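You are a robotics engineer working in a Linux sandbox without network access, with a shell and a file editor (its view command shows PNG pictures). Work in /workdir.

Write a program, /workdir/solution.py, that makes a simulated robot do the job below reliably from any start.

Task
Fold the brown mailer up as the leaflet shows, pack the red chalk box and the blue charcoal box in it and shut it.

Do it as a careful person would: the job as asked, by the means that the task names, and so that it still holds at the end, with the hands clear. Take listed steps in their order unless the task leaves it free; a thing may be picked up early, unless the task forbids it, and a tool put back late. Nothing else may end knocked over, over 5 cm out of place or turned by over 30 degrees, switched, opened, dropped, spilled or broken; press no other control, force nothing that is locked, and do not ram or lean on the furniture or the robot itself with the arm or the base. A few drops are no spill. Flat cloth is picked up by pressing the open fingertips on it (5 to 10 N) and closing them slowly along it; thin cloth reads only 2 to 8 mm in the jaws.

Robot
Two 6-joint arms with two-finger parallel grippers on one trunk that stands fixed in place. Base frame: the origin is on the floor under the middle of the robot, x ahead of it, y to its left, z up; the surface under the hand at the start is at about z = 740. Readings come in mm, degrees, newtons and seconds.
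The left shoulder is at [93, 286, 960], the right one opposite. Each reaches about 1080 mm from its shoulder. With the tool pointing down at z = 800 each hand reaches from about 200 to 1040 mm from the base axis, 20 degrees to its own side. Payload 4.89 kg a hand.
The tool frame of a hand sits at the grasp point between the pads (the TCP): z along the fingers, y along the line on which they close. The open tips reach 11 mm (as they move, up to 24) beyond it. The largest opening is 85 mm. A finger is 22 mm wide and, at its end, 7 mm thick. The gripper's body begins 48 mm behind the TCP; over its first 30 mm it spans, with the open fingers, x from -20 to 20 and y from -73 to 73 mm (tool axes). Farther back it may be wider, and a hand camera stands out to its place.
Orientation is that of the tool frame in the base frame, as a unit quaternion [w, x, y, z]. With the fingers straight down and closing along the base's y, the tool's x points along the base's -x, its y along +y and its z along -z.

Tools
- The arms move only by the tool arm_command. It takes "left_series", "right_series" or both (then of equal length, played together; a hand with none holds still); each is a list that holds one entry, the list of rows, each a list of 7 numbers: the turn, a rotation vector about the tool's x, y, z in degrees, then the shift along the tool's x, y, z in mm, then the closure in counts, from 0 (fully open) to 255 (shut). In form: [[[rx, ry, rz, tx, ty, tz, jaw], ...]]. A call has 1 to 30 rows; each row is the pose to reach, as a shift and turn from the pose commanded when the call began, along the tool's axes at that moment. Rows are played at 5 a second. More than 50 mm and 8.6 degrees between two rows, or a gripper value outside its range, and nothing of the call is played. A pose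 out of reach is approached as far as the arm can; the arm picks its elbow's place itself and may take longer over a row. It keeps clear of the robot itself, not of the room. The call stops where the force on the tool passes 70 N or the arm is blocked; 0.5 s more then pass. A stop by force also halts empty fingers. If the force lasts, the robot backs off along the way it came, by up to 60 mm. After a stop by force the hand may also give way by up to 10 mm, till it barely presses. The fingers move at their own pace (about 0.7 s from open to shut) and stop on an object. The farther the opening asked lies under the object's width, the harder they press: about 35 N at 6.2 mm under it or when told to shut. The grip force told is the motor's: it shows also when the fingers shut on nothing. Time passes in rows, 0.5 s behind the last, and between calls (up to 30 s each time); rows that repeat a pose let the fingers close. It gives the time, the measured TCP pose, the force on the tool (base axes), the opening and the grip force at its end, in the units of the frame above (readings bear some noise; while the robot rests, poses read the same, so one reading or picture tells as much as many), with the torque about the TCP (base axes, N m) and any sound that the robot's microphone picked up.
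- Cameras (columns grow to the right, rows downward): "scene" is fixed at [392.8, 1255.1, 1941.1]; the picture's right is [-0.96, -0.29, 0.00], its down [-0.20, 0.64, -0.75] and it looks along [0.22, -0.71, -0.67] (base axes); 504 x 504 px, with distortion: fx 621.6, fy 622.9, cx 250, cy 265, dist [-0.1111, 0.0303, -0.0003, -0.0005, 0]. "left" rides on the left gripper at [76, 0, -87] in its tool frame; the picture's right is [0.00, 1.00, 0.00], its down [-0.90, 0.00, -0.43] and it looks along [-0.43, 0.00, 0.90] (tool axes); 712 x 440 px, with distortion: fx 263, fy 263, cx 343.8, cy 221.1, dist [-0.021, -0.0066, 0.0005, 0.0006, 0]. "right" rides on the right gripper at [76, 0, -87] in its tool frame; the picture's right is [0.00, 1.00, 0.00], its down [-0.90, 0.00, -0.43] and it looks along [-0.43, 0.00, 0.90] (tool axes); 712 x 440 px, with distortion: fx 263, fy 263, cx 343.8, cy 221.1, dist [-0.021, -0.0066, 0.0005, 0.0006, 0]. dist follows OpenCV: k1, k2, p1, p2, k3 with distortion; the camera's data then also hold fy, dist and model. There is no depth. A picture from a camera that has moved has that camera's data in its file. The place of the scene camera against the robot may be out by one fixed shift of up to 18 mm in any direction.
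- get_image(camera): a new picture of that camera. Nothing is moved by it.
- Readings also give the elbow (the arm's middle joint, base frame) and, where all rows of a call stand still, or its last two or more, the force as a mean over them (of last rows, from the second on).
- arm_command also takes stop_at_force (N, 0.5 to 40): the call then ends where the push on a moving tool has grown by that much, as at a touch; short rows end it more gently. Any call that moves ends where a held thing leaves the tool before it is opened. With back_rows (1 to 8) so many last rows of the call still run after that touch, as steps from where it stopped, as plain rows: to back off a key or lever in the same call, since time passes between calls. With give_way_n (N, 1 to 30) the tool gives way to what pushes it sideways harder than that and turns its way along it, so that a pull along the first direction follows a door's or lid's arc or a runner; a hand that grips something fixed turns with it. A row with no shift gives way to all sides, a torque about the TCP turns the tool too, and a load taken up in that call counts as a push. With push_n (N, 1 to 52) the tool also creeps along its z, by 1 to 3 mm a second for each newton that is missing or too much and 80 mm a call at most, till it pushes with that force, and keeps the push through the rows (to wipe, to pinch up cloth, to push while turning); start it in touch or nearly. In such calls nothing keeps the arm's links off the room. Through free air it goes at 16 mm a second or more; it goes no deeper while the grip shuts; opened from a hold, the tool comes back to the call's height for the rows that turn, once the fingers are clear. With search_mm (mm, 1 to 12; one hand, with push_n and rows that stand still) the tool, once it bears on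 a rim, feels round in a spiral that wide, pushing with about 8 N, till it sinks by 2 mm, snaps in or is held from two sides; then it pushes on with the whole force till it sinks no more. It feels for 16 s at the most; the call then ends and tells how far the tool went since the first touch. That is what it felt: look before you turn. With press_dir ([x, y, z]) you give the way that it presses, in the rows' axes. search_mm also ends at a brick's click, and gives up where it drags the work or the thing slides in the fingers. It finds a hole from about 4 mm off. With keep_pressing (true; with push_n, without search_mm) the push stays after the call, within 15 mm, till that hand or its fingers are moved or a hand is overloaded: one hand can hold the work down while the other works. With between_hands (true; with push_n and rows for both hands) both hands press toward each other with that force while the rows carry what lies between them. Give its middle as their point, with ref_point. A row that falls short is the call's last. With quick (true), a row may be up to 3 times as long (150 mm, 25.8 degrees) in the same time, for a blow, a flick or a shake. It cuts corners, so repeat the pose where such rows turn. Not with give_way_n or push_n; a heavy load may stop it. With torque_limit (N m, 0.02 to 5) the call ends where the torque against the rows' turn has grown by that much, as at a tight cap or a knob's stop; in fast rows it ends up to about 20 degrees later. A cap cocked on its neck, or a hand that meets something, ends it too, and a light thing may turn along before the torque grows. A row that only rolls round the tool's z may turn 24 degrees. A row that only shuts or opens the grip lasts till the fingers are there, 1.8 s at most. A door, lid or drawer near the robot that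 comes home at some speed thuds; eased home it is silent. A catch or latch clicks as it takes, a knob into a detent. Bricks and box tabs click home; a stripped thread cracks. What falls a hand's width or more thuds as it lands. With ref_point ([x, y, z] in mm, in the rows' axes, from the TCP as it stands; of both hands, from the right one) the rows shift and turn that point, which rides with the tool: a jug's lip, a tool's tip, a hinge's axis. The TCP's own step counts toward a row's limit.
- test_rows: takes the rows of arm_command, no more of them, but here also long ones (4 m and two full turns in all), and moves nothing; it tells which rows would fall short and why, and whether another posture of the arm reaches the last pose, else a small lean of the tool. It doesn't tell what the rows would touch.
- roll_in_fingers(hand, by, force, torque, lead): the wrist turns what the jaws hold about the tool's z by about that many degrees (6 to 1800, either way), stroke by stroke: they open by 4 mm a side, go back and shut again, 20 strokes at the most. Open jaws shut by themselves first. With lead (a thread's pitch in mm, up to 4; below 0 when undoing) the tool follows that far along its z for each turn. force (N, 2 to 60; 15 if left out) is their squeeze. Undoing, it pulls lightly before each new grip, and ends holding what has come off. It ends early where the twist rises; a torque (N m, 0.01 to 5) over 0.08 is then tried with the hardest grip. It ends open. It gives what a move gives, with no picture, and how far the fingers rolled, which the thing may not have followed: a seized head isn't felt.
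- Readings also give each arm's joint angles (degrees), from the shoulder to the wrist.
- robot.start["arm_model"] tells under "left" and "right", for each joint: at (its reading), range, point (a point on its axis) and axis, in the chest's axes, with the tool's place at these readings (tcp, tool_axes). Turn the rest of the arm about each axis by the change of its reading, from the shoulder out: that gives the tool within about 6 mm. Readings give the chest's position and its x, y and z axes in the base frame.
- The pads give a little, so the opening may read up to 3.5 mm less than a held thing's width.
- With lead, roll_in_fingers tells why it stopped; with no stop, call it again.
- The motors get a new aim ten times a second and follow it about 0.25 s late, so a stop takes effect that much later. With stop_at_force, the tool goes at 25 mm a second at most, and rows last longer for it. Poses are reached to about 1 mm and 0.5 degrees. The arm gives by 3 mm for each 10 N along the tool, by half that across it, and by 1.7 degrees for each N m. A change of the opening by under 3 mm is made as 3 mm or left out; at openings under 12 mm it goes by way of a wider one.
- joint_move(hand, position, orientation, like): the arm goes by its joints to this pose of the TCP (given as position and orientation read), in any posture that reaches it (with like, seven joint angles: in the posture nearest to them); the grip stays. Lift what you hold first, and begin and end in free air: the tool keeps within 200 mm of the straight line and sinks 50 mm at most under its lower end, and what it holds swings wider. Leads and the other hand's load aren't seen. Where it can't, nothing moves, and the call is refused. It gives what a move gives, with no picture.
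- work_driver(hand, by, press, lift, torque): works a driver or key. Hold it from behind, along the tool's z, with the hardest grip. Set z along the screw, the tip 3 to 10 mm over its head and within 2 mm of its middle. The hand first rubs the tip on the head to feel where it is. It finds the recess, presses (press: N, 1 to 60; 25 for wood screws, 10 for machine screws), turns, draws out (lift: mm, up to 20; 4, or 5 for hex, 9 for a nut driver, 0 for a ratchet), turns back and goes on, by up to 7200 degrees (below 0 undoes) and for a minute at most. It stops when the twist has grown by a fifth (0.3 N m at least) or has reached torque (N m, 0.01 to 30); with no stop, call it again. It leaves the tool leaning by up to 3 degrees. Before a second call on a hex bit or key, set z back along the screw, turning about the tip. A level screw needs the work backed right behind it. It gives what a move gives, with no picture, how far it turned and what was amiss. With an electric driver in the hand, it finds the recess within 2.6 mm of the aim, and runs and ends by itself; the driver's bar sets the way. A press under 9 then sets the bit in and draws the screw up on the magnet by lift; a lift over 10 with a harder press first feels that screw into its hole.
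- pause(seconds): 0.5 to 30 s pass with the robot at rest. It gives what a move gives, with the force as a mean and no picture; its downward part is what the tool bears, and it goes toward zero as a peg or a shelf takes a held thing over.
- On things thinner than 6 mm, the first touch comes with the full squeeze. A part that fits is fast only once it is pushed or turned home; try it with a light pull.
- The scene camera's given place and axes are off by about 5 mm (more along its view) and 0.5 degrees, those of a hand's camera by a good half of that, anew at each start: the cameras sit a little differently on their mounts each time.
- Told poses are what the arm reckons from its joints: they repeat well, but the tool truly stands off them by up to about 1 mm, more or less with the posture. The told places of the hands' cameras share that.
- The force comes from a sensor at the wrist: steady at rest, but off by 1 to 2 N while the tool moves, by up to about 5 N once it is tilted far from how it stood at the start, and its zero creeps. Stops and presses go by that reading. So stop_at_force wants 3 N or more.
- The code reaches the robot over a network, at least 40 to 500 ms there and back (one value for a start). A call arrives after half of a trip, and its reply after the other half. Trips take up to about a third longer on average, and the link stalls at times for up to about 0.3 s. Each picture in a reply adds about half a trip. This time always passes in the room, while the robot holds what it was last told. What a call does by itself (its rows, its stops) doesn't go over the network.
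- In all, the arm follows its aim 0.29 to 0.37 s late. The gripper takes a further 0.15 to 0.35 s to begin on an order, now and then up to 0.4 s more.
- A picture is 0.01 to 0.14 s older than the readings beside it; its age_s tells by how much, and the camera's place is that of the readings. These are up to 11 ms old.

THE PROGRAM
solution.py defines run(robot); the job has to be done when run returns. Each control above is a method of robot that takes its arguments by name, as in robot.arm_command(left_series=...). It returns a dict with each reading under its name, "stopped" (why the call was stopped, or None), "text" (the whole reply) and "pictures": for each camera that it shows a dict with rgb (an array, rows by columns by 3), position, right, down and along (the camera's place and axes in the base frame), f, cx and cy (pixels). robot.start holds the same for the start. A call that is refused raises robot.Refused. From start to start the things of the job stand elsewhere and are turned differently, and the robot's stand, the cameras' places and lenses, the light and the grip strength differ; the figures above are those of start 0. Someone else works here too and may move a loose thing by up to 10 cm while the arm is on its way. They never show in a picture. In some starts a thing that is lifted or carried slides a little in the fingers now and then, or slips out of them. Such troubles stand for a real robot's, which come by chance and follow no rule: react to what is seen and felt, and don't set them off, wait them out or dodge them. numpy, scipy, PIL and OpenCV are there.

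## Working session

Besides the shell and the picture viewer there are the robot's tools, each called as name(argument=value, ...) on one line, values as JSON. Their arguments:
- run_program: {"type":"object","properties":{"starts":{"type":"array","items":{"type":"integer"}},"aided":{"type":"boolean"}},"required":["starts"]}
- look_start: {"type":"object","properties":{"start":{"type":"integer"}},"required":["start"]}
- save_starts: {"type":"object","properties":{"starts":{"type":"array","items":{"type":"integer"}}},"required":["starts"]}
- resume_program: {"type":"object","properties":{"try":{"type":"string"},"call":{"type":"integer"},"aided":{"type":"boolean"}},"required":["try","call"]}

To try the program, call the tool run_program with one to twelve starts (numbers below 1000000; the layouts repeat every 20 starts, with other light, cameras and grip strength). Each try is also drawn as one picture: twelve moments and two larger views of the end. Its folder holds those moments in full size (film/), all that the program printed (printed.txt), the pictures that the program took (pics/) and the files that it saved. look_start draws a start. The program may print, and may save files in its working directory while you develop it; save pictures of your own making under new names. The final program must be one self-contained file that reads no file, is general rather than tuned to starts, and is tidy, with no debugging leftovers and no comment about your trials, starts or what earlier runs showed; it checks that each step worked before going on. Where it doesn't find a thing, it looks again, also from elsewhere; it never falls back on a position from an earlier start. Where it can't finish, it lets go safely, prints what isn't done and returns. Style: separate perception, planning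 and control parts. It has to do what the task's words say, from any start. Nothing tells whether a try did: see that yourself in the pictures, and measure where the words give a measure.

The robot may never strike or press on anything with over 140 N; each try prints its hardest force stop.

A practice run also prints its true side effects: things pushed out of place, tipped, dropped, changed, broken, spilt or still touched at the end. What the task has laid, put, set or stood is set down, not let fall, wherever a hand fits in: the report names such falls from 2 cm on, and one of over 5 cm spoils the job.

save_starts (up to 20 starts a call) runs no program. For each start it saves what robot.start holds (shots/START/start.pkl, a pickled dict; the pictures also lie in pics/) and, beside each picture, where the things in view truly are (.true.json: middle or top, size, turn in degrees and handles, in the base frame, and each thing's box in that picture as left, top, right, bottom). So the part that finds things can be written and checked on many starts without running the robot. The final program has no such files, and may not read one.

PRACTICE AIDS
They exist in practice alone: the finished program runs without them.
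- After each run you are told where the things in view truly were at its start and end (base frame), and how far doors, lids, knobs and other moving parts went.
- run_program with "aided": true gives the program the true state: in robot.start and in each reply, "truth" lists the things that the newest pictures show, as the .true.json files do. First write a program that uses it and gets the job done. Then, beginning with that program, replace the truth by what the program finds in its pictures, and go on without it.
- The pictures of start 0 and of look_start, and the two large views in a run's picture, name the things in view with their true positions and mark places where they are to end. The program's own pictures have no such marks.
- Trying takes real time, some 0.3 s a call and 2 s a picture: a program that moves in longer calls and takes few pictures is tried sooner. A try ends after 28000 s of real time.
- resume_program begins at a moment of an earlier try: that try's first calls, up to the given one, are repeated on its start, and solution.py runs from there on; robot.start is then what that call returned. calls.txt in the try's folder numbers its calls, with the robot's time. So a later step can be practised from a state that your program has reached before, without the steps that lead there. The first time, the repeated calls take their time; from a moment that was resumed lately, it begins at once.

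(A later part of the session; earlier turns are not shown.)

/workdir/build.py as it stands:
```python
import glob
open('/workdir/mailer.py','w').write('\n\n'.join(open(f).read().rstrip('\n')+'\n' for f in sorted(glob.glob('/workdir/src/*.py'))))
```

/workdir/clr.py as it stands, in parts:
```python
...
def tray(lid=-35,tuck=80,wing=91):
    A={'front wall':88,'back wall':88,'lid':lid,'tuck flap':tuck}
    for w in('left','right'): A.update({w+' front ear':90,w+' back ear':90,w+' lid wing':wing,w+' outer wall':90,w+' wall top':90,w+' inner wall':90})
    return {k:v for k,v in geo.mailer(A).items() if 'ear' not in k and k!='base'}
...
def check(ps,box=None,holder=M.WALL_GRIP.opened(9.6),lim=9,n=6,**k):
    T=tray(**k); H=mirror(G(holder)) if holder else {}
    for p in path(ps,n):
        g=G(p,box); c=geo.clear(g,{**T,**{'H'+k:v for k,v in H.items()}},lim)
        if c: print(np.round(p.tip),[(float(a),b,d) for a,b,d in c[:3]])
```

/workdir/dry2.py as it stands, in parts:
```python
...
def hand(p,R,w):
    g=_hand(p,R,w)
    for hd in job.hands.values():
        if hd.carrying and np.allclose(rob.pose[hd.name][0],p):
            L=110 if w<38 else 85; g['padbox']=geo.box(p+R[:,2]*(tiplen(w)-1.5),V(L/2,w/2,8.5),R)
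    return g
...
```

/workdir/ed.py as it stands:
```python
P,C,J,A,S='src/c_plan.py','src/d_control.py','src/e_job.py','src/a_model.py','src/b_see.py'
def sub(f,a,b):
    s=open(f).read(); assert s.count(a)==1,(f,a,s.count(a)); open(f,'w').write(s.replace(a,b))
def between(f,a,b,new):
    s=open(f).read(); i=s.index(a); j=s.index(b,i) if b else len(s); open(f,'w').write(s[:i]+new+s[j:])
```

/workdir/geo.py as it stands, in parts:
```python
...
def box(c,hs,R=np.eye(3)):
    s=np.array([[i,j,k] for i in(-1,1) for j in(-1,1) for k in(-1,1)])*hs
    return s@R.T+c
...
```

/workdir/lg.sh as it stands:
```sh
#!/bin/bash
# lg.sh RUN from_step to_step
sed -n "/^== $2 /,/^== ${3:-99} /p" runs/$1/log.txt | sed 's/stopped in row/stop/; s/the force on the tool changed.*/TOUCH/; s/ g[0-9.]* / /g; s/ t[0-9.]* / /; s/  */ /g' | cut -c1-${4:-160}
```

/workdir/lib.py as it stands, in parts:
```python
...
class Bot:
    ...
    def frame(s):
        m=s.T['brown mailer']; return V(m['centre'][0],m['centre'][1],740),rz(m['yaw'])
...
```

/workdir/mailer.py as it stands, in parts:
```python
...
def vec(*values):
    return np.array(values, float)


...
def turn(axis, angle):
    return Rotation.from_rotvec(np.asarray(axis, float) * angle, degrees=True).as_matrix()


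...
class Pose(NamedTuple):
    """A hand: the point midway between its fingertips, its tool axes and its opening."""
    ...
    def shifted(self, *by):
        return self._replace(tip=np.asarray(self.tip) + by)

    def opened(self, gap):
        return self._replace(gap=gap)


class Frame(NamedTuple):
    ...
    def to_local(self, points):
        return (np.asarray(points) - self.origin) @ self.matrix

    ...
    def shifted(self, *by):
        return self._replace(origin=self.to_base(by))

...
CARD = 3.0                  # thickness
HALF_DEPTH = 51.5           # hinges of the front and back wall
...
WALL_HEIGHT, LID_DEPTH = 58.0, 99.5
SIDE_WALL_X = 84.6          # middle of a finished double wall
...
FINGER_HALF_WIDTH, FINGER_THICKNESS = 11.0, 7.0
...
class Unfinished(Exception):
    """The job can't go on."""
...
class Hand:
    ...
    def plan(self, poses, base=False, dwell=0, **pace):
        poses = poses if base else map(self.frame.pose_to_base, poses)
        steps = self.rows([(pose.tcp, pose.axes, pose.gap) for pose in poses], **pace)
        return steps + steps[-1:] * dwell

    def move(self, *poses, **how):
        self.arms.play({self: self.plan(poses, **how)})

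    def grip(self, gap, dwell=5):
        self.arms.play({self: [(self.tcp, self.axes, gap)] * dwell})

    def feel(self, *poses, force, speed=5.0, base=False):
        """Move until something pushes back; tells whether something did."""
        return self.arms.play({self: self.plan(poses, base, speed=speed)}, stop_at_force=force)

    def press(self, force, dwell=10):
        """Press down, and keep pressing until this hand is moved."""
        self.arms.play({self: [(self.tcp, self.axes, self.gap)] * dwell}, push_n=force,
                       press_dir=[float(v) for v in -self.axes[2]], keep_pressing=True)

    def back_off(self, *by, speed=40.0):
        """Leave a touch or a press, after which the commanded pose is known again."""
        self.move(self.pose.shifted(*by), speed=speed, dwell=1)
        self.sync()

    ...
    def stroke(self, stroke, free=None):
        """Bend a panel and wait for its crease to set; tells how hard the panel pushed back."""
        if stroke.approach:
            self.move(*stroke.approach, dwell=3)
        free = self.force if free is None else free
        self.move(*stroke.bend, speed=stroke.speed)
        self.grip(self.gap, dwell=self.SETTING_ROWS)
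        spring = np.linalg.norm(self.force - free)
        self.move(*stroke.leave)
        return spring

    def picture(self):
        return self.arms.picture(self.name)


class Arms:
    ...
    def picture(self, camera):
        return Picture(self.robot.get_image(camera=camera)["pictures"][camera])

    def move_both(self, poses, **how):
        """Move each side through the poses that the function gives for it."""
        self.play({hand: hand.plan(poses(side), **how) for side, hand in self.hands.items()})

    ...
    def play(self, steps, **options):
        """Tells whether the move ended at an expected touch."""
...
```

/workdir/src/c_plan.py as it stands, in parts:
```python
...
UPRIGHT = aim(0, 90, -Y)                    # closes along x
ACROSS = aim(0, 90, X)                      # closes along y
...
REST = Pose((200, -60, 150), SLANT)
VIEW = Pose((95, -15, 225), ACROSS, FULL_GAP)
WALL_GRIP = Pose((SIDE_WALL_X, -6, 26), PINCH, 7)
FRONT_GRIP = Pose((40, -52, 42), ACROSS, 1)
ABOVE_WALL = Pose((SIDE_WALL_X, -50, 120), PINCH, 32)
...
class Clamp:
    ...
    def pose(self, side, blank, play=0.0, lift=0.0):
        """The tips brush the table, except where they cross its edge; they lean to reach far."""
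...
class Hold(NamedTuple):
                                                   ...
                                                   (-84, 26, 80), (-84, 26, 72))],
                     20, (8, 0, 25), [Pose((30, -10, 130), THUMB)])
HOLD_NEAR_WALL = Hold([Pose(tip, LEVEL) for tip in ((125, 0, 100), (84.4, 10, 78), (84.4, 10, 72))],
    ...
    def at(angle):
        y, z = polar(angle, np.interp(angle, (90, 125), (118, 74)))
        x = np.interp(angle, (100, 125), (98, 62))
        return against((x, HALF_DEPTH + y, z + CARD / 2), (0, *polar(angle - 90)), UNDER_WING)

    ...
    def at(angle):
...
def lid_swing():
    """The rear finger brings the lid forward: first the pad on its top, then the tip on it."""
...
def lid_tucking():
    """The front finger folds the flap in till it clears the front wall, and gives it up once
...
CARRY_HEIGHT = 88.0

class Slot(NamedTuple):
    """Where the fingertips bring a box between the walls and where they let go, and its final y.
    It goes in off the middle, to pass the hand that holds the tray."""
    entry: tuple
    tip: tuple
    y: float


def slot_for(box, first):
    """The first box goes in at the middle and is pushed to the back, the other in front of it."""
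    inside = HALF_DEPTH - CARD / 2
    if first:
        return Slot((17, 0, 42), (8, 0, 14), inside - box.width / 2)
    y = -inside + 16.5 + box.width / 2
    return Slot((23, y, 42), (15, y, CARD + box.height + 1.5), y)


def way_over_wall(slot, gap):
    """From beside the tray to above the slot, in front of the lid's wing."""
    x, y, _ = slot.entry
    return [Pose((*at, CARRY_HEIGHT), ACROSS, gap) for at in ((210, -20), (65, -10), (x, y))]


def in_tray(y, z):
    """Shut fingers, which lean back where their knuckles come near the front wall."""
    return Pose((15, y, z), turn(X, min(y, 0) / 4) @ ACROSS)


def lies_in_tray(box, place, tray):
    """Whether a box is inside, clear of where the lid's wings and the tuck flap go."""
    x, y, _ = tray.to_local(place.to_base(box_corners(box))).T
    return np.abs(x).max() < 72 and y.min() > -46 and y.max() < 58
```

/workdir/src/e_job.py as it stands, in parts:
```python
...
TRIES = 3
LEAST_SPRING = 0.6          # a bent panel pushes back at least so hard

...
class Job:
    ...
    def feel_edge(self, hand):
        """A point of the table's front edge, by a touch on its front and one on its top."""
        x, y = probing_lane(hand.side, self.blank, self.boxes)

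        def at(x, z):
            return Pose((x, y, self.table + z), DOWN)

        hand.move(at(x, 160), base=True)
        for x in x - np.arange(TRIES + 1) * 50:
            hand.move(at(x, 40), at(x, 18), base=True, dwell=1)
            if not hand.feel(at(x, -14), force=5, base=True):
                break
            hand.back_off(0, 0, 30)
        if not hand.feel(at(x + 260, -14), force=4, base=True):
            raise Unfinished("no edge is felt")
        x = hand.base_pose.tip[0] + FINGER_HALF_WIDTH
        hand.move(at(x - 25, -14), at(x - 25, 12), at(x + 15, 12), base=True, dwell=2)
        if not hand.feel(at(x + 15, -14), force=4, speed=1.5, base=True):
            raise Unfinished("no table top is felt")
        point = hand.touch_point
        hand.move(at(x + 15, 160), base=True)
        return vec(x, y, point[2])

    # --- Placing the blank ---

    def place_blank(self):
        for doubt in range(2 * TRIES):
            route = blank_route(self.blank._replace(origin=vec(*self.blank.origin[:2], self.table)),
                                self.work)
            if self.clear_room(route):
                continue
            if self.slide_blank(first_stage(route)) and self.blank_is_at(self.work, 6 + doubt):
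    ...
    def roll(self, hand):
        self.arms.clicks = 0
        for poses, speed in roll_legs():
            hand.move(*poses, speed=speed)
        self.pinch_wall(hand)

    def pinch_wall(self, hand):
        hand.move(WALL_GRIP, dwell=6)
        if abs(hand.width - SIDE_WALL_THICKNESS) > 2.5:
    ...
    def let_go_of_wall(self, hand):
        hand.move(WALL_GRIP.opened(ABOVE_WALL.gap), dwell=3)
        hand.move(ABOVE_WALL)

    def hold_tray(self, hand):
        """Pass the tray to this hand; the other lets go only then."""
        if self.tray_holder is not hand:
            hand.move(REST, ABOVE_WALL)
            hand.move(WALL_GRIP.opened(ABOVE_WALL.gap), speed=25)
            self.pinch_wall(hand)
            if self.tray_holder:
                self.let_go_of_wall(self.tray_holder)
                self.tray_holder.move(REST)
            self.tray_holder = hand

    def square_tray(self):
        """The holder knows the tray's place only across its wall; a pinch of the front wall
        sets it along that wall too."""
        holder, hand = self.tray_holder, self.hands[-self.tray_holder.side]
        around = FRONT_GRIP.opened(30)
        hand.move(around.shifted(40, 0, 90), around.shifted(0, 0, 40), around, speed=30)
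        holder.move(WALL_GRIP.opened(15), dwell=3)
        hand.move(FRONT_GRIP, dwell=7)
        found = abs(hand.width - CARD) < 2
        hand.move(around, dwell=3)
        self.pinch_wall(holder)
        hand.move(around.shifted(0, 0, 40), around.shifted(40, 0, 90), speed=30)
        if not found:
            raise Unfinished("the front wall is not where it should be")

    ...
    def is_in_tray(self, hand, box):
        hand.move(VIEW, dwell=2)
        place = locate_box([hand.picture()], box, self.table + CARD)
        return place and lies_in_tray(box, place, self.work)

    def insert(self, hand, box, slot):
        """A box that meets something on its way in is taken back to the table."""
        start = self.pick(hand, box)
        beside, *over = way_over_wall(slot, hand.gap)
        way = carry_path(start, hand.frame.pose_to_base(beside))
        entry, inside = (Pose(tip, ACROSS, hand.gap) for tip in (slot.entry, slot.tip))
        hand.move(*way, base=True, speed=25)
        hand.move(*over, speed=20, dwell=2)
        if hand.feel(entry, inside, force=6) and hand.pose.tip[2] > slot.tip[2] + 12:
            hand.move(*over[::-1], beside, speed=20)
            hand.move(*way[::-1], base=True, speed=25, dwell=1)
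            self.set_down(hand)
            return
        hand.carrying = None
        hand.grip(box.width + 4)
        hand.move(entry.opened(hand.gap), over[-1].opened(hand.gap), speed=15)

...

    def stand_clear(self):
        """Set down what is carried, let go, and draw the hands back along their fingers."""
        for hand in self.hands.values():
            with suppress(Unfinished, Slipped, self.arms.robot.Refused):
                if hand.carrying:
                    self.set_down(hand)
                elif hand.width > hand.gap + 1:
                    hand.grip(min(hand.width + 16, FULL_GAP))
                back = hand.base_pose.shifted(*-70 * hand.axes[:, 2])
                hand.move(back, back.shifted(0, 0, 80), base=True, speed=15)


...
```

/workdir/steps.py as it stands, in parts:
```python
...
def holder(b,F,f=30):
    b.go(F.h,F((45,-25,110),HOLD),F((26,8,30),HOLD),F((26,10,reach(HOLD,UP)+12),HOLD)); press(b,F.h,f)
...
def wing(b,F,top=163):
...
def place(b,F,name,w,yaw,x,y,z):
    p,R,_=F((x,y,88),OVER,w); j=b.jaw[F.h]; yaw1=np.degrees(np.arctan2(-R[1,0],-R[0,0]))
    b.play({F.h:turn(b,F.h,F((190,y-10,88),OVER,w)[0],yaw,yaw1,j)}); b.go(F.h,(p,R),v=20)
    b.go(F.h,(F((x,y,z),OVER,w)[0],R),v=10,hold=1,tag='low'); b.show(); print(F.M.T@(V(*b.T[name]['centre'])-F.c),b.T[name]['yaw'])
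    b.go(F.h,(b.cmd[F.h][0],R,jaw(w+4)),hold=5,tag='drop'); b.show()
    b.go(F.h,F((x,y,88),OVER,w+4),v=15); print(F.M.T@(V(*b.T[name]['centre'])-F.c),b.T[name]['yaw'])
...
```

```bash
cd /workdir && python - <<'EOF'
from ed import *
sub(P,'''FRONT_GRIP =''','''WALL_HOLD = Pose((SIDE_WALL_X, -18, 44), turn(X, 36) @ UPRIGHT, 7)     # leaves the tray free
FRONT_GRIP =''')
between(P,'class Slot','def lies_in_tray','''class Slot(NamedTuple):
    """Where in the tray a box is let go (the fingertips' place), and its final y."""
    tip: tuple
    y: float


def slot_for(box, first):
    """The first box goes in at the middle and is pushed to the back, the other in front of it.
    Both keep a little away from the hand that holds the tray."""
    inside = HALF_DEPTH - CARD / 2
    if first:
        return Slot((6, 0, 14), inside - box.width / 2)
    y = -inside + 16.5 + box.width / 2
    return Slot((13, y, CARD + box.height + 1.5), y)


def way_over_wall(slot, gap):
    """From beside the tray to above the slot, in front of the lid's wing."""
    return [Pose((*at, CARRY_HEIGHT), ACROSS, gap) for at in ((210, -20), (60, -12), slot.tip[:2])]


def in_tray(y, z):
    """Shut fingers, which lean back where their knuckles come near the front wall."""
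    return Pose((8, y, z), turn(X, min(y, 0) / 4) @ ACROSS)


''')
sub(J,'''        entry, inside = (Pose(tip, ACROSS, hand.gap) for tip in (slot.entry, slot.tip))
''','')
sub(J,'''        if hand.feel(entry, inside, force=6) and hand.pose.tip[2] > slot.tip[2] + 12:''','''        hand.feel(Pose(slot.tip, ACROSS, hand.gap), force=6)
        if hand.pose.tip[2] > slot.tip[2] + 12:''')
sub(J,'hand.move(entry.opened(hand.gap), over[-1].opened(hand.gap), speed=15)','hand.move(over[-1].opened(hand.gap), speed=15)')
sub(C,'''    def feel(self, *poses, force, speed=5.0, base=False):
        """Move until something pushes back; tells whether something did."""
        return self.arms.play({self: self.plan(poses, base, speed=speed)}, stop_at_force=force)
''','''    def feel(self, pose, force, speed=5.0, base=False):
        """Move until something pushes back; tells whether something did."""
        return self.arms.play({self: self.plan([pose], base, speed=speed)}, stop_at_force=force)

    def probe(self, pose, speed):
        """Where something firm stands on the way to a pose (base frame). The force is unsteady
        in motion, so a touch counts only if it comes again at the same place."""
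        last = None
        while self.feel(pose, force=4, speed=speed, base=True):
            if last is not None and np.linalg.norm(self.touch_point - last) < 2:
                return self.touch_point
            last = self.touch_point
        raise Unfinished("the table is not felt")
''')
between(J,'        if not hand.feel(at(x + 260','    # --- Placing','''        x = hand.probe(at(x + 260, -14), speed=4)[0] + FINGER_HALF_WIDTH
        hand.move(at(x - 25, -14), at(x - 25, 12), at(x + 15, 12), base=True, dwell=2)
        z = hand.probe(at(x + 15, -14), speed=1.5)[2]
        hand.move(at(x + 15, 160), base=True)
        return vec(x, y, z)

''')
sub(J,'''        self.pinch_wall(hand)

    def pinch_wall(self, hand):
        hand.move(WALL_GRIP, dwell=6)''','''        self.pinch_wall(hand, WALL_GRIP)

    def pinch_wall(self, hand, grip):
        hand.move(grip, dwell=6)''')
sub(J,'''                self.pinch_wall(hand)
            return self.arms.clicks''','''                self.pinch_wall(hand, WALL_GRIP)
            return self.arms.clicks''')
sub(J,'''        hand.move(WALL_GRIP.opened(ABOVE_WALL.gap), dwell=3)
        hand.move(ABOVE_WALL)''','''        hand.grip(ABOVE_WALL.gap, dwell=4)
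        hand.move(ABOVE_WALL)''')
sub(J,'''            hand.move(WALL_GRIP.opened(ABOVE_WALL.gap), speed=25)
            self.pinch_wall(hand)
            if self.tray_holder:
                self.let_go_of_wall(self.tray_holder)
                self.tray_holder.move(REST)
''','''            hand.move(WALL_HOLD.opened(ABOVE_WALL.gap), speed=25)
            self.pinch_wall(hand, WALL_HOLD)
            self.let_go_of_wall(self.tray_holder)
            self.tray_holder.move(REST)
''')
sub(J,'''        holder.move(WALL_GRIP.opened(15), dwell=3)
''','''        holder.grip(17, dwell=4)
        holder.move(WALL_HOLD.opened(17), speed=10)
''')
sub(J,'self.pinch_wall(holder)','self.pinch_wall(holder, WALL_HOLD)')
sub(P,'''                     20, (8, 0, 25)''','''                     30, (8, 0, 25)''')
sub(C,'self.move(*stroke.approach, dwell=3)','self.move(*stroke.approach, dwell=8)')
sub(J,'LEAST_SPRING = 0.6 ','LEAST_SPRING = 0.4 ')
between(J,'        hand.move(VIEW, dwell=2)\n        hand.picture()','    def stand_clear','''        self.arms.move_both(lambda side: [REST.shifted(0, 0, 60)])

    def tuck_lid_in(self, hand):
        """Tells whether the lid went all the way down and does not follow the finger up."""
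        approach, swing = lid_swing()
        hand.move(*approach)
        hand.move(*swing, speed=12)
        hand.move(*lid_tucking(), speed=5, dwell=2)
        hand.press(12, dwell=20)
        down = hand.frame.to_local(hand.touch_point)[2] < WALL_HEIGHT + 1
        hand.back_off(0, 0, 9, speed=3)
        hand.grip(hand.gap, dwell=12)
        following = hand.force
        hand.move(hand.pose.shifted(0, 0, 110), dwell=8)
        print("lid", down, following - hand.force)
        return down and (following - hand.force)[2] < 2 * LEAST_SPRING

''')
EOF
python build.py && python dry2.py 590 655 2>&1 | cut -c1-150 | grep -vE "'hands': \((1[0-9]|[6-9])\.[0-9], [^)]*\)\}$"; python dry2.py 620 | tail -14 | cut -c1-130; python - <<'EOF'
from clr import *
H=M.WALL_HOLD.opened(9.6)
print('regrip'); check([M.WALL_GRIP.opened(17),M.WALL_HOLD.opened(17)],holder=None,lim=3)
print('above'); check([M.REST,M.ABOVE_WALL,M.WALL_HOLD.opened(32)],holder=H,lim=7,lid=0,tuck=0)
EOF
```

```text
edge 590.0
lid False [0 0 0]
edge 655.0
lid False [0 0 0]
latch:1214.back_off:894 !! call 108 {'hands': (10.8, 'block', 'coupler+', 0)}
fold_tuck_flap:1266.stroke:914 !! call 137 {'hands': (9.8, 'body', 'coupler+', 21)}
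stroke:915.grip:871 !! call 138 {'hands': (9.8, 'body', 'coupler+', 0)}
fold_tuck_flap:1266.stroke:917 !! call 139 {'hands': (9.8, 'body', 'coupler+', 0)}
insert:1338.feel:875 !! call 146 {'hands': (12.3, 'coupler-', 'coupler+', 8)}
insert:1345.grip:871 !! call 147 {'hands': (13.0, 'coupler-', 'coupler+', 0)}
packed:1314.insert:1346 !! call 148 {'hands': (12.3, 'coupler-', 'coupler+', 0)}
packed:1320.push_back:1349 !! call 150 {'hands': (14.3, 'coupler-', 'coupler+', 10)}
packed:1320.push_back:1351 !! call 151 {'hands': (14.3, 'coupler-', 'coupler+', 0)}
packed:1320.push_back:1352 !! call 152 {'hands': (14.3, 'coupler-', 'coupler+', 4)}
packed:1321.lay_flat:1358 !! call 174 {'hands': (14.3, 'coupler-', 'coupler+', 10)}
lay_flat:1359.feel:875 !! call 175 {'hands': (14.3, 'coupler-', 'coupler+', 0)}
lay_flat:1361.back_off:894 !! call 176 {'hands': (14.3, 'coupler-', 'coupler+', 0)}
lid False [0 0 0]
regrip
[ 85. -12.  35.] [(2.4, 'spring+', 'front wall')]
[ 85. -14.  38.] [(2.0, 'spring+', 'front wall')]
above
[ 85. -18.  44.] [(5.8, 'spring+', 'front wall')]
```

run_program(starts=[13,14,15,16], aided=true)

```text
start 13: the program ran to its end; ended at 192 s after 75 calls; force stops 1, the hardest at 70 N; side effects: none; picture: runs/033_start13/film.png
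truly, at the start (base frame, mm): brown mailer middle [767.0, -56.0, 741.0], turned -45.0 degrees; red chalk box middle [734.0, -270.0, 748.0], turned 34.0 degrees; brown mailer inside top [770.0, -53.0, 743.0], turned -45.0 degrees; blue charcoal box middle [765.0, 256.0, 748.0], turned 123.0 degrees; brown mailer right front ear middle [786.0, -188.0, 741.0], turned to -0.0 degrees (shut 90.0, open 0.0); brown mailer left inner wall middle [640.0, 73.0, 741.0], turned to -0.0 degrees (shut 90.0, open 0.0); brown mailer front wall middle [710.0, -112.0, 741.0], turned to 0.0 degrees (shut 90.0, open 0.0); brown mailer left wall top middle [662.0, 51.0, 741.0], turned to -0.0 degrees (shut 90.0, open 0.0); brown mailer right outer wall middle [850.0, -139.0, 741.0], turned to -0.0 degrees (shut 90.0, open 0.0); brown mailer left outer wall middle [685.0, 28.0, 741.0], turned to -0.0 degrees (shut 90.0, open 0.0); brown mailer right wall top middle [872.0, -162.0, 741.0], turned to -0.0 degrees (shut 90.0, open 0.0); brown mailer right inner wall middle [894.0, -185.0, 741.0], turned to -0.0 degrees (shut 90.0, open 0.0); brown mailer left front ear middle [635.0, -35.0, 741.0], turned to -0.0 degrees (shut 90.0, open 0.0); brown mailer left back ear middle [748.0, 76.0, 741.0], turned to 0.0 degrees (shut 90.0, open 0.0); brown mailer left lid wing middle [812.0, 126.0, 741.0], turned to 0.0 degrees (shut 90.0, open 0.0); brown mailer right back ear middle [899.0, -77.0, 741.0], turned to 0.0 degrees (shut 90.0, open 0.0)
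truly, at the end (base frame, mm): brown mailer middle [621.0, -1.0, 741.0], turned -85.0 degrees; red chalk box middle [693.0, -370.0, 748.0], turned 0.0 degrees; brown mailer inside top [625.0, 0.0, 743.0], turned -85.0 degrees; blue charcoal box middle [698.0, 300.0, 748.0], turned -180.0 degrees; brown mailer left lid wing middle [682.0, 103.0, 848.0], turned to 0.0 degrees (shut 90.0, open 0.0); brown mailer tuck flap middle [702.0, 6.0, 922.0], turned to -0.0 degrees (shut 90.0, open 0.0); brown mailer lid middle [691.0, 5.0, 848.0], turned to 1.1 degrees (shut 90.0, open 0.0); brown mailer left back ear middle [673.0, 111.0, 768.0], turned to -12.2 degrees (shut 90.0, open 0.0); brown mailer back wall middle [678.0, 4.0, 770.0], turned to 79.8 degrees (shut 90.0, open 0.0); brown mailer right lid wing middle [694.0, -92.0, 849.0], turned to 12.7 degrees (shut 90.0, open 0.0); brown mailer left front ear middle [552.0, 101.0, 768.0], turned to -0.8 degrees (shut 90.0, open 0.0); brown mailer front wall middle [561.0, -6.0, 769.0], turned to 72.6 degrees (shut 90.0, open 0.0); brown mailer right front ear middle [571.0, -113.0, 768.0], turned to -0.8 degrees (shut 90.0, open 0.0); brown mailer left outer wall middle [611.0, 117.0, 742.0], turned to 0.0 degrees (shut 90.0, open 0.0); brown mailer left wall top middle [608.0, 149.0, 742.0], turned to 0.0 degrees (shut 90.0, open 0.0); brown mailer left inner wall middle [606.0, 180.0, 742.0], turned to 0.0 degrees (shut 90.0, open 0.0)
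truly, parts that move: brown mailer right front ear turns from 90 (shut) to 0 (open) degrees: -0 at the start, -8.9 to -0 on the way, -0.8 at the end; brown mailer left inner wall turns from 90 (shut) to 0 (open) degrees: -0 at the start, -0 to -0 on the way, 0 at the end; brown mailer front wall turns from 90 (shut) to 0 (open) degrees: 0 at the start, -0.5 to 138.5 on the way, 72.6 at the end; brown mailer left wall top turns from 90 (shut) to 0 (open) degrees: -0 at the start, -0 to -0 on the way, 0 at the end; brown mailer right outer wall turns from 90 (shut) to 0 (open) degrees: -0 at the start, -0 to 0.1 on the way, 0.1 at the end; brown mailer left outer wall turns from 90 (shut) to 0 (open) degrees: -0 at the start, -0 to 0.1 on the way, 0 at the end; brown mailer right wall top turns from 90 (shut) to 0 (open) degrees: -0 at the start, -0 to -0 on the way, 0 at the end; brown mailer right inner wall turns from 90 (shut) to 0 (open) degrees: -0 at the start, -0 to -0 on the way, 0 at the end
STOPPED at 4 fold the front wall up call 73 an arm was stopped: time: 184.8
left_position: [627.6, 50.5, 766.9]
left_orientation: [0.002, -0.002, 0.994, -0.106]
left_ft_force: [-2.7, 1.2, 5.9]
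left_torque: [0.04, 0.0, 0.01]
left_width: 0.0
left_gripper_force: 30.3
left_joint angles: [17.4, 39.9, 0.0, 97.8, 141.6, 78.4, 18.0]
left_elbow: [317.
calls 75 B=80 F=73 M=(1,9,1,5,0) blue=(-300,86,8,-90,0) lbe=-12 lfe=-1 lid=1 rbe=-12 red=(370,81,8,90,0) rfe=-1 rwing=13

start 14: the program ran to its end; ended at 423 s after 156 calls; force stops 1, the hardest at 76 N; side effects: none; picture: runs/033_start14/film.png
truly, at the start (base frame, mm): brown mailer middle [781.0, 103.0, 741.0], turned -64.0 degrees; red chalk box middle [838.0, -239.0, 748.0], turned -107.0 degrees; brown mailer inside top [784.0, 105.0, 743.0], turned -64.0 degrees; blue charcoal box middle [729.0, 366.0, 748.0], turned 21.0 degrees; brown mailer left inner wall middle [702.0, 267.0, 741.0], turned to -0.0 degrees (shut 90.0, open 0.0); brown mailer left wall top middle [716.0, 238.0, 741.0], turned to -0.0 degrees (shut 90.0, open 0.0); brown mailer left outer wall middle [730.0, 209.0, 741.0], turned to -0.0 degrees (shut 90.0, open 0.0); brown mailer left back ear middle [805.0, 235.0, 741.0], turned to 0.0 degrees (shut 90.0, open 0.0); brown mailer left front ear middle [663.0, 166.0, 741.0], turned to -0.0 degrees (shut 90.0, open 0.0); brown mailer left lid wing middle [882.0, 261.0, 741.0], turned to 0.0 degrees (shut 90.0, open 0.0); brown mailer back wall middle [853.0, 138.0, 741.0], turned to -0.0 degrees (shut 90.0, open 0.0); brown mailer front wall middle [708.0, 69.0, 741.0], turned to 0.0 degrees (shut 90.0, open 0.0); brown mailer right front ear middle [756.0, -28.0, 741.0], turned to -0.0 degrees (shut 90.0, open 0.0); brown mailer lid middle [924.0, 173.0, 741.0], turned to -0.0 degrees (shut 90.0, open 0.0); yellow t-shirt middle [986.0, 501.0, 772.0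], its own corners (two of the hem, then the upper outer ends) [[1000.0, 416.0, 742.0], [982.0, 493.0, 741.0], [1084.0, 549.0, 741.0], [912.0, 444.0, 741.0]], the middle of its top edge [1013.0, 591.0, 742.0], 21% lying open; brown mailer tuck flap middle [992.0, 205.0, 741.0], turned to -0.0 degrees (shut 90.0, open 0.0)
truly, at the end (base frame, mm): brown mailer middle [608.0, 1.0, 741.0], turned -89.0 degrees; red chalk box middle [696.0, -371.0, 748.0], turned -180.0 degrees; brown mailer inside top [612.0, 1.0, 743.0], turned -89.0 degrees; blue charcoal box middle [729.0, 366.0, 748.0], turned 21.0 degrees; brown mailer right wall top middle [609.0, -85.0, 801.0], turned to 70.0 degrees (shut 90.0, open 0.0); brown mailer tuck flap middle [685.0, 1.0, 923.0], turned to -0.3 degrees (shut 90.0, open 0.0); brown mailer right front ear middle [575.0, -85.0, 772.0], turned to 89.4 degrees (shut 90.0, open 0.0); brown mailer right inner wall middle [609.0, -80.0, 774.0], turned to 106.0 degrees (shut 90.0, open 0.0); brown mailer right outer wall middle [609.0, -88.0, 771.0], turned to 89.6 degrees (shut 90.0, open 0.0); brown mailer right lid wing middle [670.0, -96.0, 849.0], turned to 14.3 degrees (shut 90.0, open 0.0); brown mailer right back ear middle [642.0, -84.0, 772.0], turned to 89.4 degrees (shut 90.0, open 0.0); brown mailer front wall middle [552.0, 0.0, 770.0], turned to 81.5 degrees (shut 90.0, open 0.0); brown mailer lid middle [675.0, 1.0, 848.0], turned to 0.8 degrees (shut 90.0, open 0.0); brown mailer back wall middle [664.0, 1.0, 770.0], turned to 81.5 degrees (shut 90.0, open 0.0); brown mailer left lid wing middle [674.0, 99.0, 849.0], turned to 0.6 degrees (shut 90.0, open 0.0); brown mailer left front ear middle [574.0, 86.0, 772.0], turned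 to 86.5 degrees (shut 90.0, open 0.0)
truly, parts that move: brown mailer left inner wall turns from 90 (shut) to 0 (open) degrees: -0 at the start, -0 to 11.9 on the way, 1.2 at the end; brown mailer left wall top turns from 90 (shut) to 0 (open) degrees: -0 at the start, -0 to 82.5 on the way, 44.6 at the end; brown mailer left outer wall turns from 90 (shut) to 0 (open) degrees: -0 at the start, -0 to 87.5 on the way, 46.4 at the end; brown mailer left back ear turns from 90 (shut) to 0 (open) degrees: 0 at the start, -29.7 to 145.5 on the way, 83.7 at the end; brown mailer left front ear turns from 90 (shut) to 0 (open) degrees: -0 at the start, -20.9 to 149 on the way, 86.5 at the end; brown mailer left lid wing turns from 90 (shut) to 0 (open) degrees: 0 at the start, 0 to 0.6 on the way, 0.6 at the end; brown mailer back wall turns from 90 (shut) to 0 (open) degrees: -0 at the start, -0.2 to 147.5 on the way, 81.5 at the end; brown mailer front wall turns from 90 (shut) to 0 (open) degrees: 0 at the start, -0.5 to 144 on the way, 81.5 at the end
STOPPED at 7 roll the inner walls down call 153 could not press the right tab into its slot
calls 156 B=82 F=82 M=(-1,-4,1,1,0) blue=(-366,117,8,111,0) lbe=84 lfe=86 lid=1 lin=1 lout=46 ltop=45 lwing=1 rbe=89 red=(371,84,8,-90,0) rfe=89 rin=106 rout=90 rtop=70 rwing=14

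start 15: the program ran to its end; ended at 706 s after 265 calls; force stops 0; side effects: none; picture: runs/033_start15/film.png
truly, at the start (base frame, mm): brown mailer middle [768.0, 72.0, 741.0], turned -118.0 degrees; red chalk box middle [845.0, -263.0, 748.0], turned 39.0 degrees; brown mailer inside top [771.0, 70.0, 743.0], turned -118.0 degrees; blue charcoal box middle [788.0, 359.0, 748.0], turned 64.0 degrees; brown mailer right inner wall middle [681.0, -88.0, 741.0], turned to -0.0 degrees (shut 90.0, open 0.0); brown mailer left front ear middle [750.0, 204.0, 741.0], turned to -0.0 degrees (shut 90.0, open 0.0); brown mailer right wall top middle [696.0, -60.0, 741.0], turned to -0.0 degrees (shut 90.0, open 0.0); brown mailer left inner wall middle [854.0, 231.0, 741.0], turned to -0.0 degrees (shut 90.0, open 0.0); brown mailer right outer wall middle [712.0, -32.0, 741.0], turned to -0.0 degrees (shut 90.0, open 0.0); brown mailer left wall top middle [839.0, 203.0, 741.0], turned to -0.0 degrees (shut 90.0, open 0.0); brown mailer right back ear middle [786.0, -61.0, 741.0], turned to 0.0 degrees (shut 90.0, open 0.0); brown mailer left outer wall middle [824.0, 175.0, 741.0], turned to -0.0 degrees (shut 90.0, open 0.0); brown mailer right lid wing middle [862.0, -91.0, 741.0], turned to 0.0 degrees (shut 90.0, open 0.0); brown mailer right front ear middle [647.0, 15.0, 741.0], turned to -0.0 degrees (shut 90.0, open 0.0); brown mailer front wall middle [697.0, 110.0, 741.0], turned to 0.0 degrees (shut 90.0, open 0.0); yellow t-shirt middle [986.0, 501.0, 772.0], its own corners (two of the hem, then the upper outer ends) [[1000.0, 416.0, 742.0], [982.0, 493.0, 741.0], [1084.0, 549.0, 741.0], [912.0, 444.0, 741.0]], the middle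 of its top edge [1013.0, 591.0, 742.0], 21% lying open
truly, at the end (base frame, mm): brown mailer middle [674.0, -1.0, 741.0], turned -90.0 degrees; red chalk box middle [664.0, -13.0, 751.0], turned 90.0 degrees; brown mailer inside top [678.0, -1.0, 743.0], turned -90.0 degrees; blue charcoal box middle [706.0, 4.0, 751.0], turned 90.0 degrees; brown mailer right wall top middle [674.0, -86.0, 800.0], turned to 87.7 degrees (shut 90.0, open 0.0); brown mailer left wall top middle [674.0, 84.0, 800.0], turned to 86.7 degrees (shut 90.0, open 0.0); brown mailer right outer wall middle [674.0, -90.0, 771.0], turned to 89.5 degrees (shut 90.0, open 0.0); brown mailer left outer wall middle [674.0, 87.0, 771.0], turned to 89.5 degrees (shut 90.0, open 0.0); brown mailer right lid wing middle [675.0, -76.0, 777.0], turned to 96.6 degrees (shut 90.0, open 0.0); brown mailer right inner wall middle [674.0, -83.0, 772.0], turned to 91.6 degrees (shut 90.0, open 0.0); brown mailer left lid wing middle [675.0, 74.0, 777.0], turned to 94.6 degrees (shut 90.0, open 0.0); brown mailer left inner wall middle [674.0, 80.0, 772.0], turned to 92.6 degrees (shut 90.0, open 0.0); brown mailer lid middle [674.0, -1.0, 798.0], turned to 90.4 degrees (shut 90.0, open 0.0); brown mailer tuck flap middle [625.0, -1.0, 771.0], turned to 89.2 degrees (shut 90.0, open 0.0); brown mailer front wall middle [622.0, -1.0, 770.0], turned to 89.2 degrees (shut 90.0, open 0.0); brown mailer back wall middle [725.0, -1.0, 771.0], turned to 91.2 degrees (shut 90.0, open 0.0)
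truly, parts that move: brown mailer right inner wall turns from 90 (shut) to 0 (open) degrees: -0 at the start, -0 to 110.8 on the way, 91.6 at the end; brown mailer left front ear turns from 90 (shut) to 0 (open) degrees: -0 at the start, -27.9 to 150.5 on the way, 89.4 at the end; brown mailer right wall top turns from 90 (shut) to 0 (open) degrees: -0 at the start, -0 to 91.2 on the way, 87.7 at the end; brown mailer left inner wall turns from 90 (shut) to 0 (open) degrees: -0 at the start, -0 to 109.6 on the way, 92.6 at the end; brown mailer right outer wall turns from 90 (shut) to 0 (open) degrees: -0 at the start, -0 to 90.4 on the way, 89.5 at the end; brown mailer left wall top turns from 90 (shut) to 0 (open) degrees: -0 at the start, -0 to 99.2 on the way, 86.7 at the end; brown mailer right back ear turns from 90 (shut) to 0 (open) degrees: 0 at the start, -24.4 to 143.3 on the way, 89.5 at the end; brown mailer left outer wall turns from 90 (shut) to 0 (open) degrees: -0 at the start, -0 to 90.4 on the way, 89.5 at the end
lid True [-0.1  0.1  0.4]
calls 265 B=91 F=89 M=(1,0,0,0,0) blue=(-4,32,10,180,0) lbe=89 lfe=89 lid=90 lin=93 lout=90 ltop=87 lwing=95 rbe=90 red=(13,-10,10,180,0) rfe=89 rin=92 rout=90 rtop=88 rwing=97 tuck=89

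start 16: the program ran to its end; ended at 701 s after 279 calls; force stops 0; side effects: none; picture: runs/033_start16/film.png
truly, at the start (base frame, mm): brown mailer middle [770.0, 127.0, 741.0], turned -118.0 degrees; red chalk box middle [809.0, -260.0, 748.0], turned -110.0 degrees; brown mailer inside top [774.0, 125.0, 743.0], turned -118.0 degrees; blue charcoal box middle [861.0, 383.0, 748.0], turned 2.0 degrees; brown mailer right inner wall middle [686.0, -34.0, 741.0], turned to -0.0 degrees (shut 90.0, open 0.0); brown mailer left front ear middle [750.0, 259.0, 741.0], turned to -0.0 degrees (shut 90.0, open 0.0); brown mailer right wall top middle [701.0, -6.0, 741.0], turned to -0.0 degrees (shut 90.0, open 0.0); brown mailer right front ear middle [651.0, 69.0, 741.0], turned to -0.0 degrees (shut 90.0, open 0.0); brown mailer right outer wall middle [716.0, 23.0, 741.0], turned to -0.0 degrees (shut 90.0, open 0.0); brown mailer front wall middle [699.0, 164.0, 741.0], turned to 0.0 degrees (shut 90.0, open 0.0); brown mailer left wall top middle [840.0, 260.0, 741.0], turned to -0.0 degrees (shut 90.0, open 0.0); brown mailer left inner wall middle [854.0, 288.0, 741.0], turned to -0.0 degrees (shut 90.0, open 0.0); brown mailer left outer wall middle [825.0, 231.0, 741.0], turned to -0.0 degrees (shut 90.0, open 0.0); brown mailer right back ear middle [791.0, -5.0, 741.0], turned to 0.0 degrees (shut 90.0, open 0.0); brown mailer right lid wing middle [867.0, -34.0, 741.0], turned to 0.0 degrees (shut 90.0, open 0.0); brown mailer left back ear middle [890.0, 186.0, 741.0], turned to 0.0 degrees (shut 90.0, open 0.0)
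truly, at the end (base frame, mm): brown mailer middle [724.0, 0.0, 741.0], turned -90.0 degrees; red chalk box middle [707.0, -127.0, 776.0], turned -90.0 degrees; brown mailer inside top [728.0, 0.0, 743.0], turned -90.0 degrees; blue charcoal box middle [756.0, 5.0, 751.0], turned -90.0 degrees; brown mailer right lid wing middle [787.0, -75.0, 853.0], turned to 95.6 degrees (shut 90.0, open 0.0); brown mailer left wall top middle [724.0, 85.0, 800.0], turned to 82.8 degrees (shut 90.0, open 0.0); brown mailer left lid wing middle [788.0, 75.0, 853.0], turned to 94.0 degrees (shut 90.0, open 0.0); brown mailer tuck flap middle [815.0, 0.0, 899.0], turned to 79.7 degrees (shut 90.0, open 0.0); brown mailer right wall top middle [724.0, -85.0, 800.0], turned to 85.4 degrees (shut 90.0, open 0.0); brown mailer left inner wall middle [724.0, 81.0, 772.0], turned to 96.4 degrees (shut 90.0, open 0.0); brown mailer left outer wall middle [724.0, 88.0, 771.0], turned to 89.6 degrees (shut 90.0, open 0.0); brown mailer front wall middle [672.0, 0.0, 770.0], turned to 89.7 degrees (shut 90.0, open 0.0); brown mailer lid middle [805.0, 0.0, 840.0], turned to -34.5 degrees (shut 90.0, open 0.0); brown mailer right inner wall middle [724.0, -82.0, 772.0], turned to 93.9 degrees (shut 90.0, open 0.0); brown mailer right outer wall middle [724.0, -89.0, 771.0], turned to 89.5 degrees (shut 90.0, open 0.0); brown mailer back wall middle [776.0, 0.0, 771.0], turned to 89.6 degrees (shut 90.0, open 0.0)
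truly, parts that move: brown mailer right inner wall turns from 90 (shut) to 0 (open) degrees: -0 at the start, -0 to 110.9 on the way, 93.9 at the end; brown mailer left front ear turns from 90 (shut) to 0 (open) degrees: -0 at the start, -25.8 to 147.2 on the way, 89.4 at the end; brown mailer right wall top turns from 90 (shut) to 0 (open) degrees: -0 at the start, -0 to 90.3 on the way, 85.4 at the end; brown mailer right front ear turns from 90 (shut) to 0 (open) degrees: -0 at the start, -25.8 to 150.9 on the way, 89.4 at the end; brown mailer right outer wall turns from 90 (shut) to 0 (open) degrees: -0 at the start, -0 to 91 on the way, 89.5 at the end; brown mailer front wall turns from 90 (shut) to 0 (open) degrees: 0 at the start, -0.3 to 145.7 on the way, 89.7 at the end; brown mailer left wall top turns from 90 (shut) to 0 (open) degrees: -0 at the start, -0 to 99.3 on the way, 82.8 at the end; brown mailer left inner wall turns from 90 (shut) to 0 (open) degrees: -0 at the start, -0 to 109.3 on the way, 96.4 at the end
STOPPED at 11 pack the red chalk box call 276 the red chalk box can't be gripped
calls 279 B=90 F=90 M=(0,0,1,0,0) blue=(-5,32,11,0,0) lbe=89 lfe=89 lid=-34 lin=96 lout=90 ltop=83 lwing=94 rbe=89 red=(127,-17,36,0,44) rfe=89 rin=94 rout=90 rtop=85 rwing=96 tuck=80
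```

```bash
cd /workdir; ./lg.sh 033_start13 2 5 150 | tail -36
```

```text
#65 bent.stroke r:F[ 1.8 0.3 -0.2] w0.0 | B=83 lbe=-12 lid=1 rbe=-12 
 spring 11.12
#66 holding.back_off l:F[-2.9 -0.1 -2.6] w0.0 | 
#67 bent.holding l:F[-2.1 -0.1 -2.7] w0.0 | 
== 4 fold the front wall up (after call 67)
#68 fold_front_wall.holding l:F[-0.3 0.5 -0.2] w0.0 | 
#69 fold_front_wall.holding l:F[-0.4 0.1 -0.1] w0.0 | B=80 
#70 holding.press l:F[-9.3 3.1 35.4] w0.0 | 
#71 fold.stroke r:F[-1.2 0.3 -0.1] w0.0 | 
#72 fold.stroke r:F[-1.1 0.1 0.2] w0.0 | 
#73 fold.stroke r:F[-3.2 -0.7 5.9] w0.0 | F=138 M=(0,5,1,2,0) lfe=-9 rfe=-9 stops so far: 1, the hardest at 70 N stop 23 (left hand): the force on the
STOPPED an arm was stopped: time: 184.8
left_position: [627.6, 50.5, 766.9]
left_orientation: [0.002, -0.002, 0.994, -0.106]
left_ft_force: [-2.7, 1.2, 5.9]
left_torque: [0.04, 0.0, 0.01]
left_width: 0.0
left_gripper_force: 30.3
left_joint angles: [17.4, 39.9, 0.0, 97.8, 141.6, 78.4, 18.0]
left_elbow: [317.9, 332.0, 1286.1]
right_position: [581.8, -49.3, 790.5]
right_orientation: [0.167, 0.001, 0.986, 0.001]
right_ft_force: [-3.2, -0.7, 5.9]
right_torque: [-0.03, -0.1, 0.01]
right_width: 0.0
right_gripper_force: 28.3
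right_joint angles: [26.5, 34.5, 0.0, 110.5, 162.3, 98.3, 25.3]
right_elbow: [272.0, -306.1, 1310.1]
right joints allow a turn about the tool's z of: [150.0, -200.0]
chest position: [-0.1, 0.2, 960.1]
chest axes: [[1.0, 0.0, 0.0003], [0.0, 1.0, 0.0], [-0.0003, 0.0, 1.0]]
stops so far: 1, the hardest at 70 N
stop 23 (left hand): the force on the tool passed its limit at 70 N (the readings are from after the stop); the commanded pose is now the measured one
#74 stand_clear r:F[-0.8 0.2 -0.1] w0.0 | F=73 M=(1,9,1,5,0) lfe=-1 stops so far: 1, the hardest at 70 N
#75 stand_clear l:F[-0.4 0.3 0.2] w0.0 | rfe=-1 stops so far: 1, the hardest at 70 N
END B=80 F=73 M=(1,9,1,5,0) blue=(-300,86,8,-90,0) lbe=-12 lfe=-1 lid=1 rbe=-12 red=(370,81,8,90,0) rfe=-1 rwing=13
```

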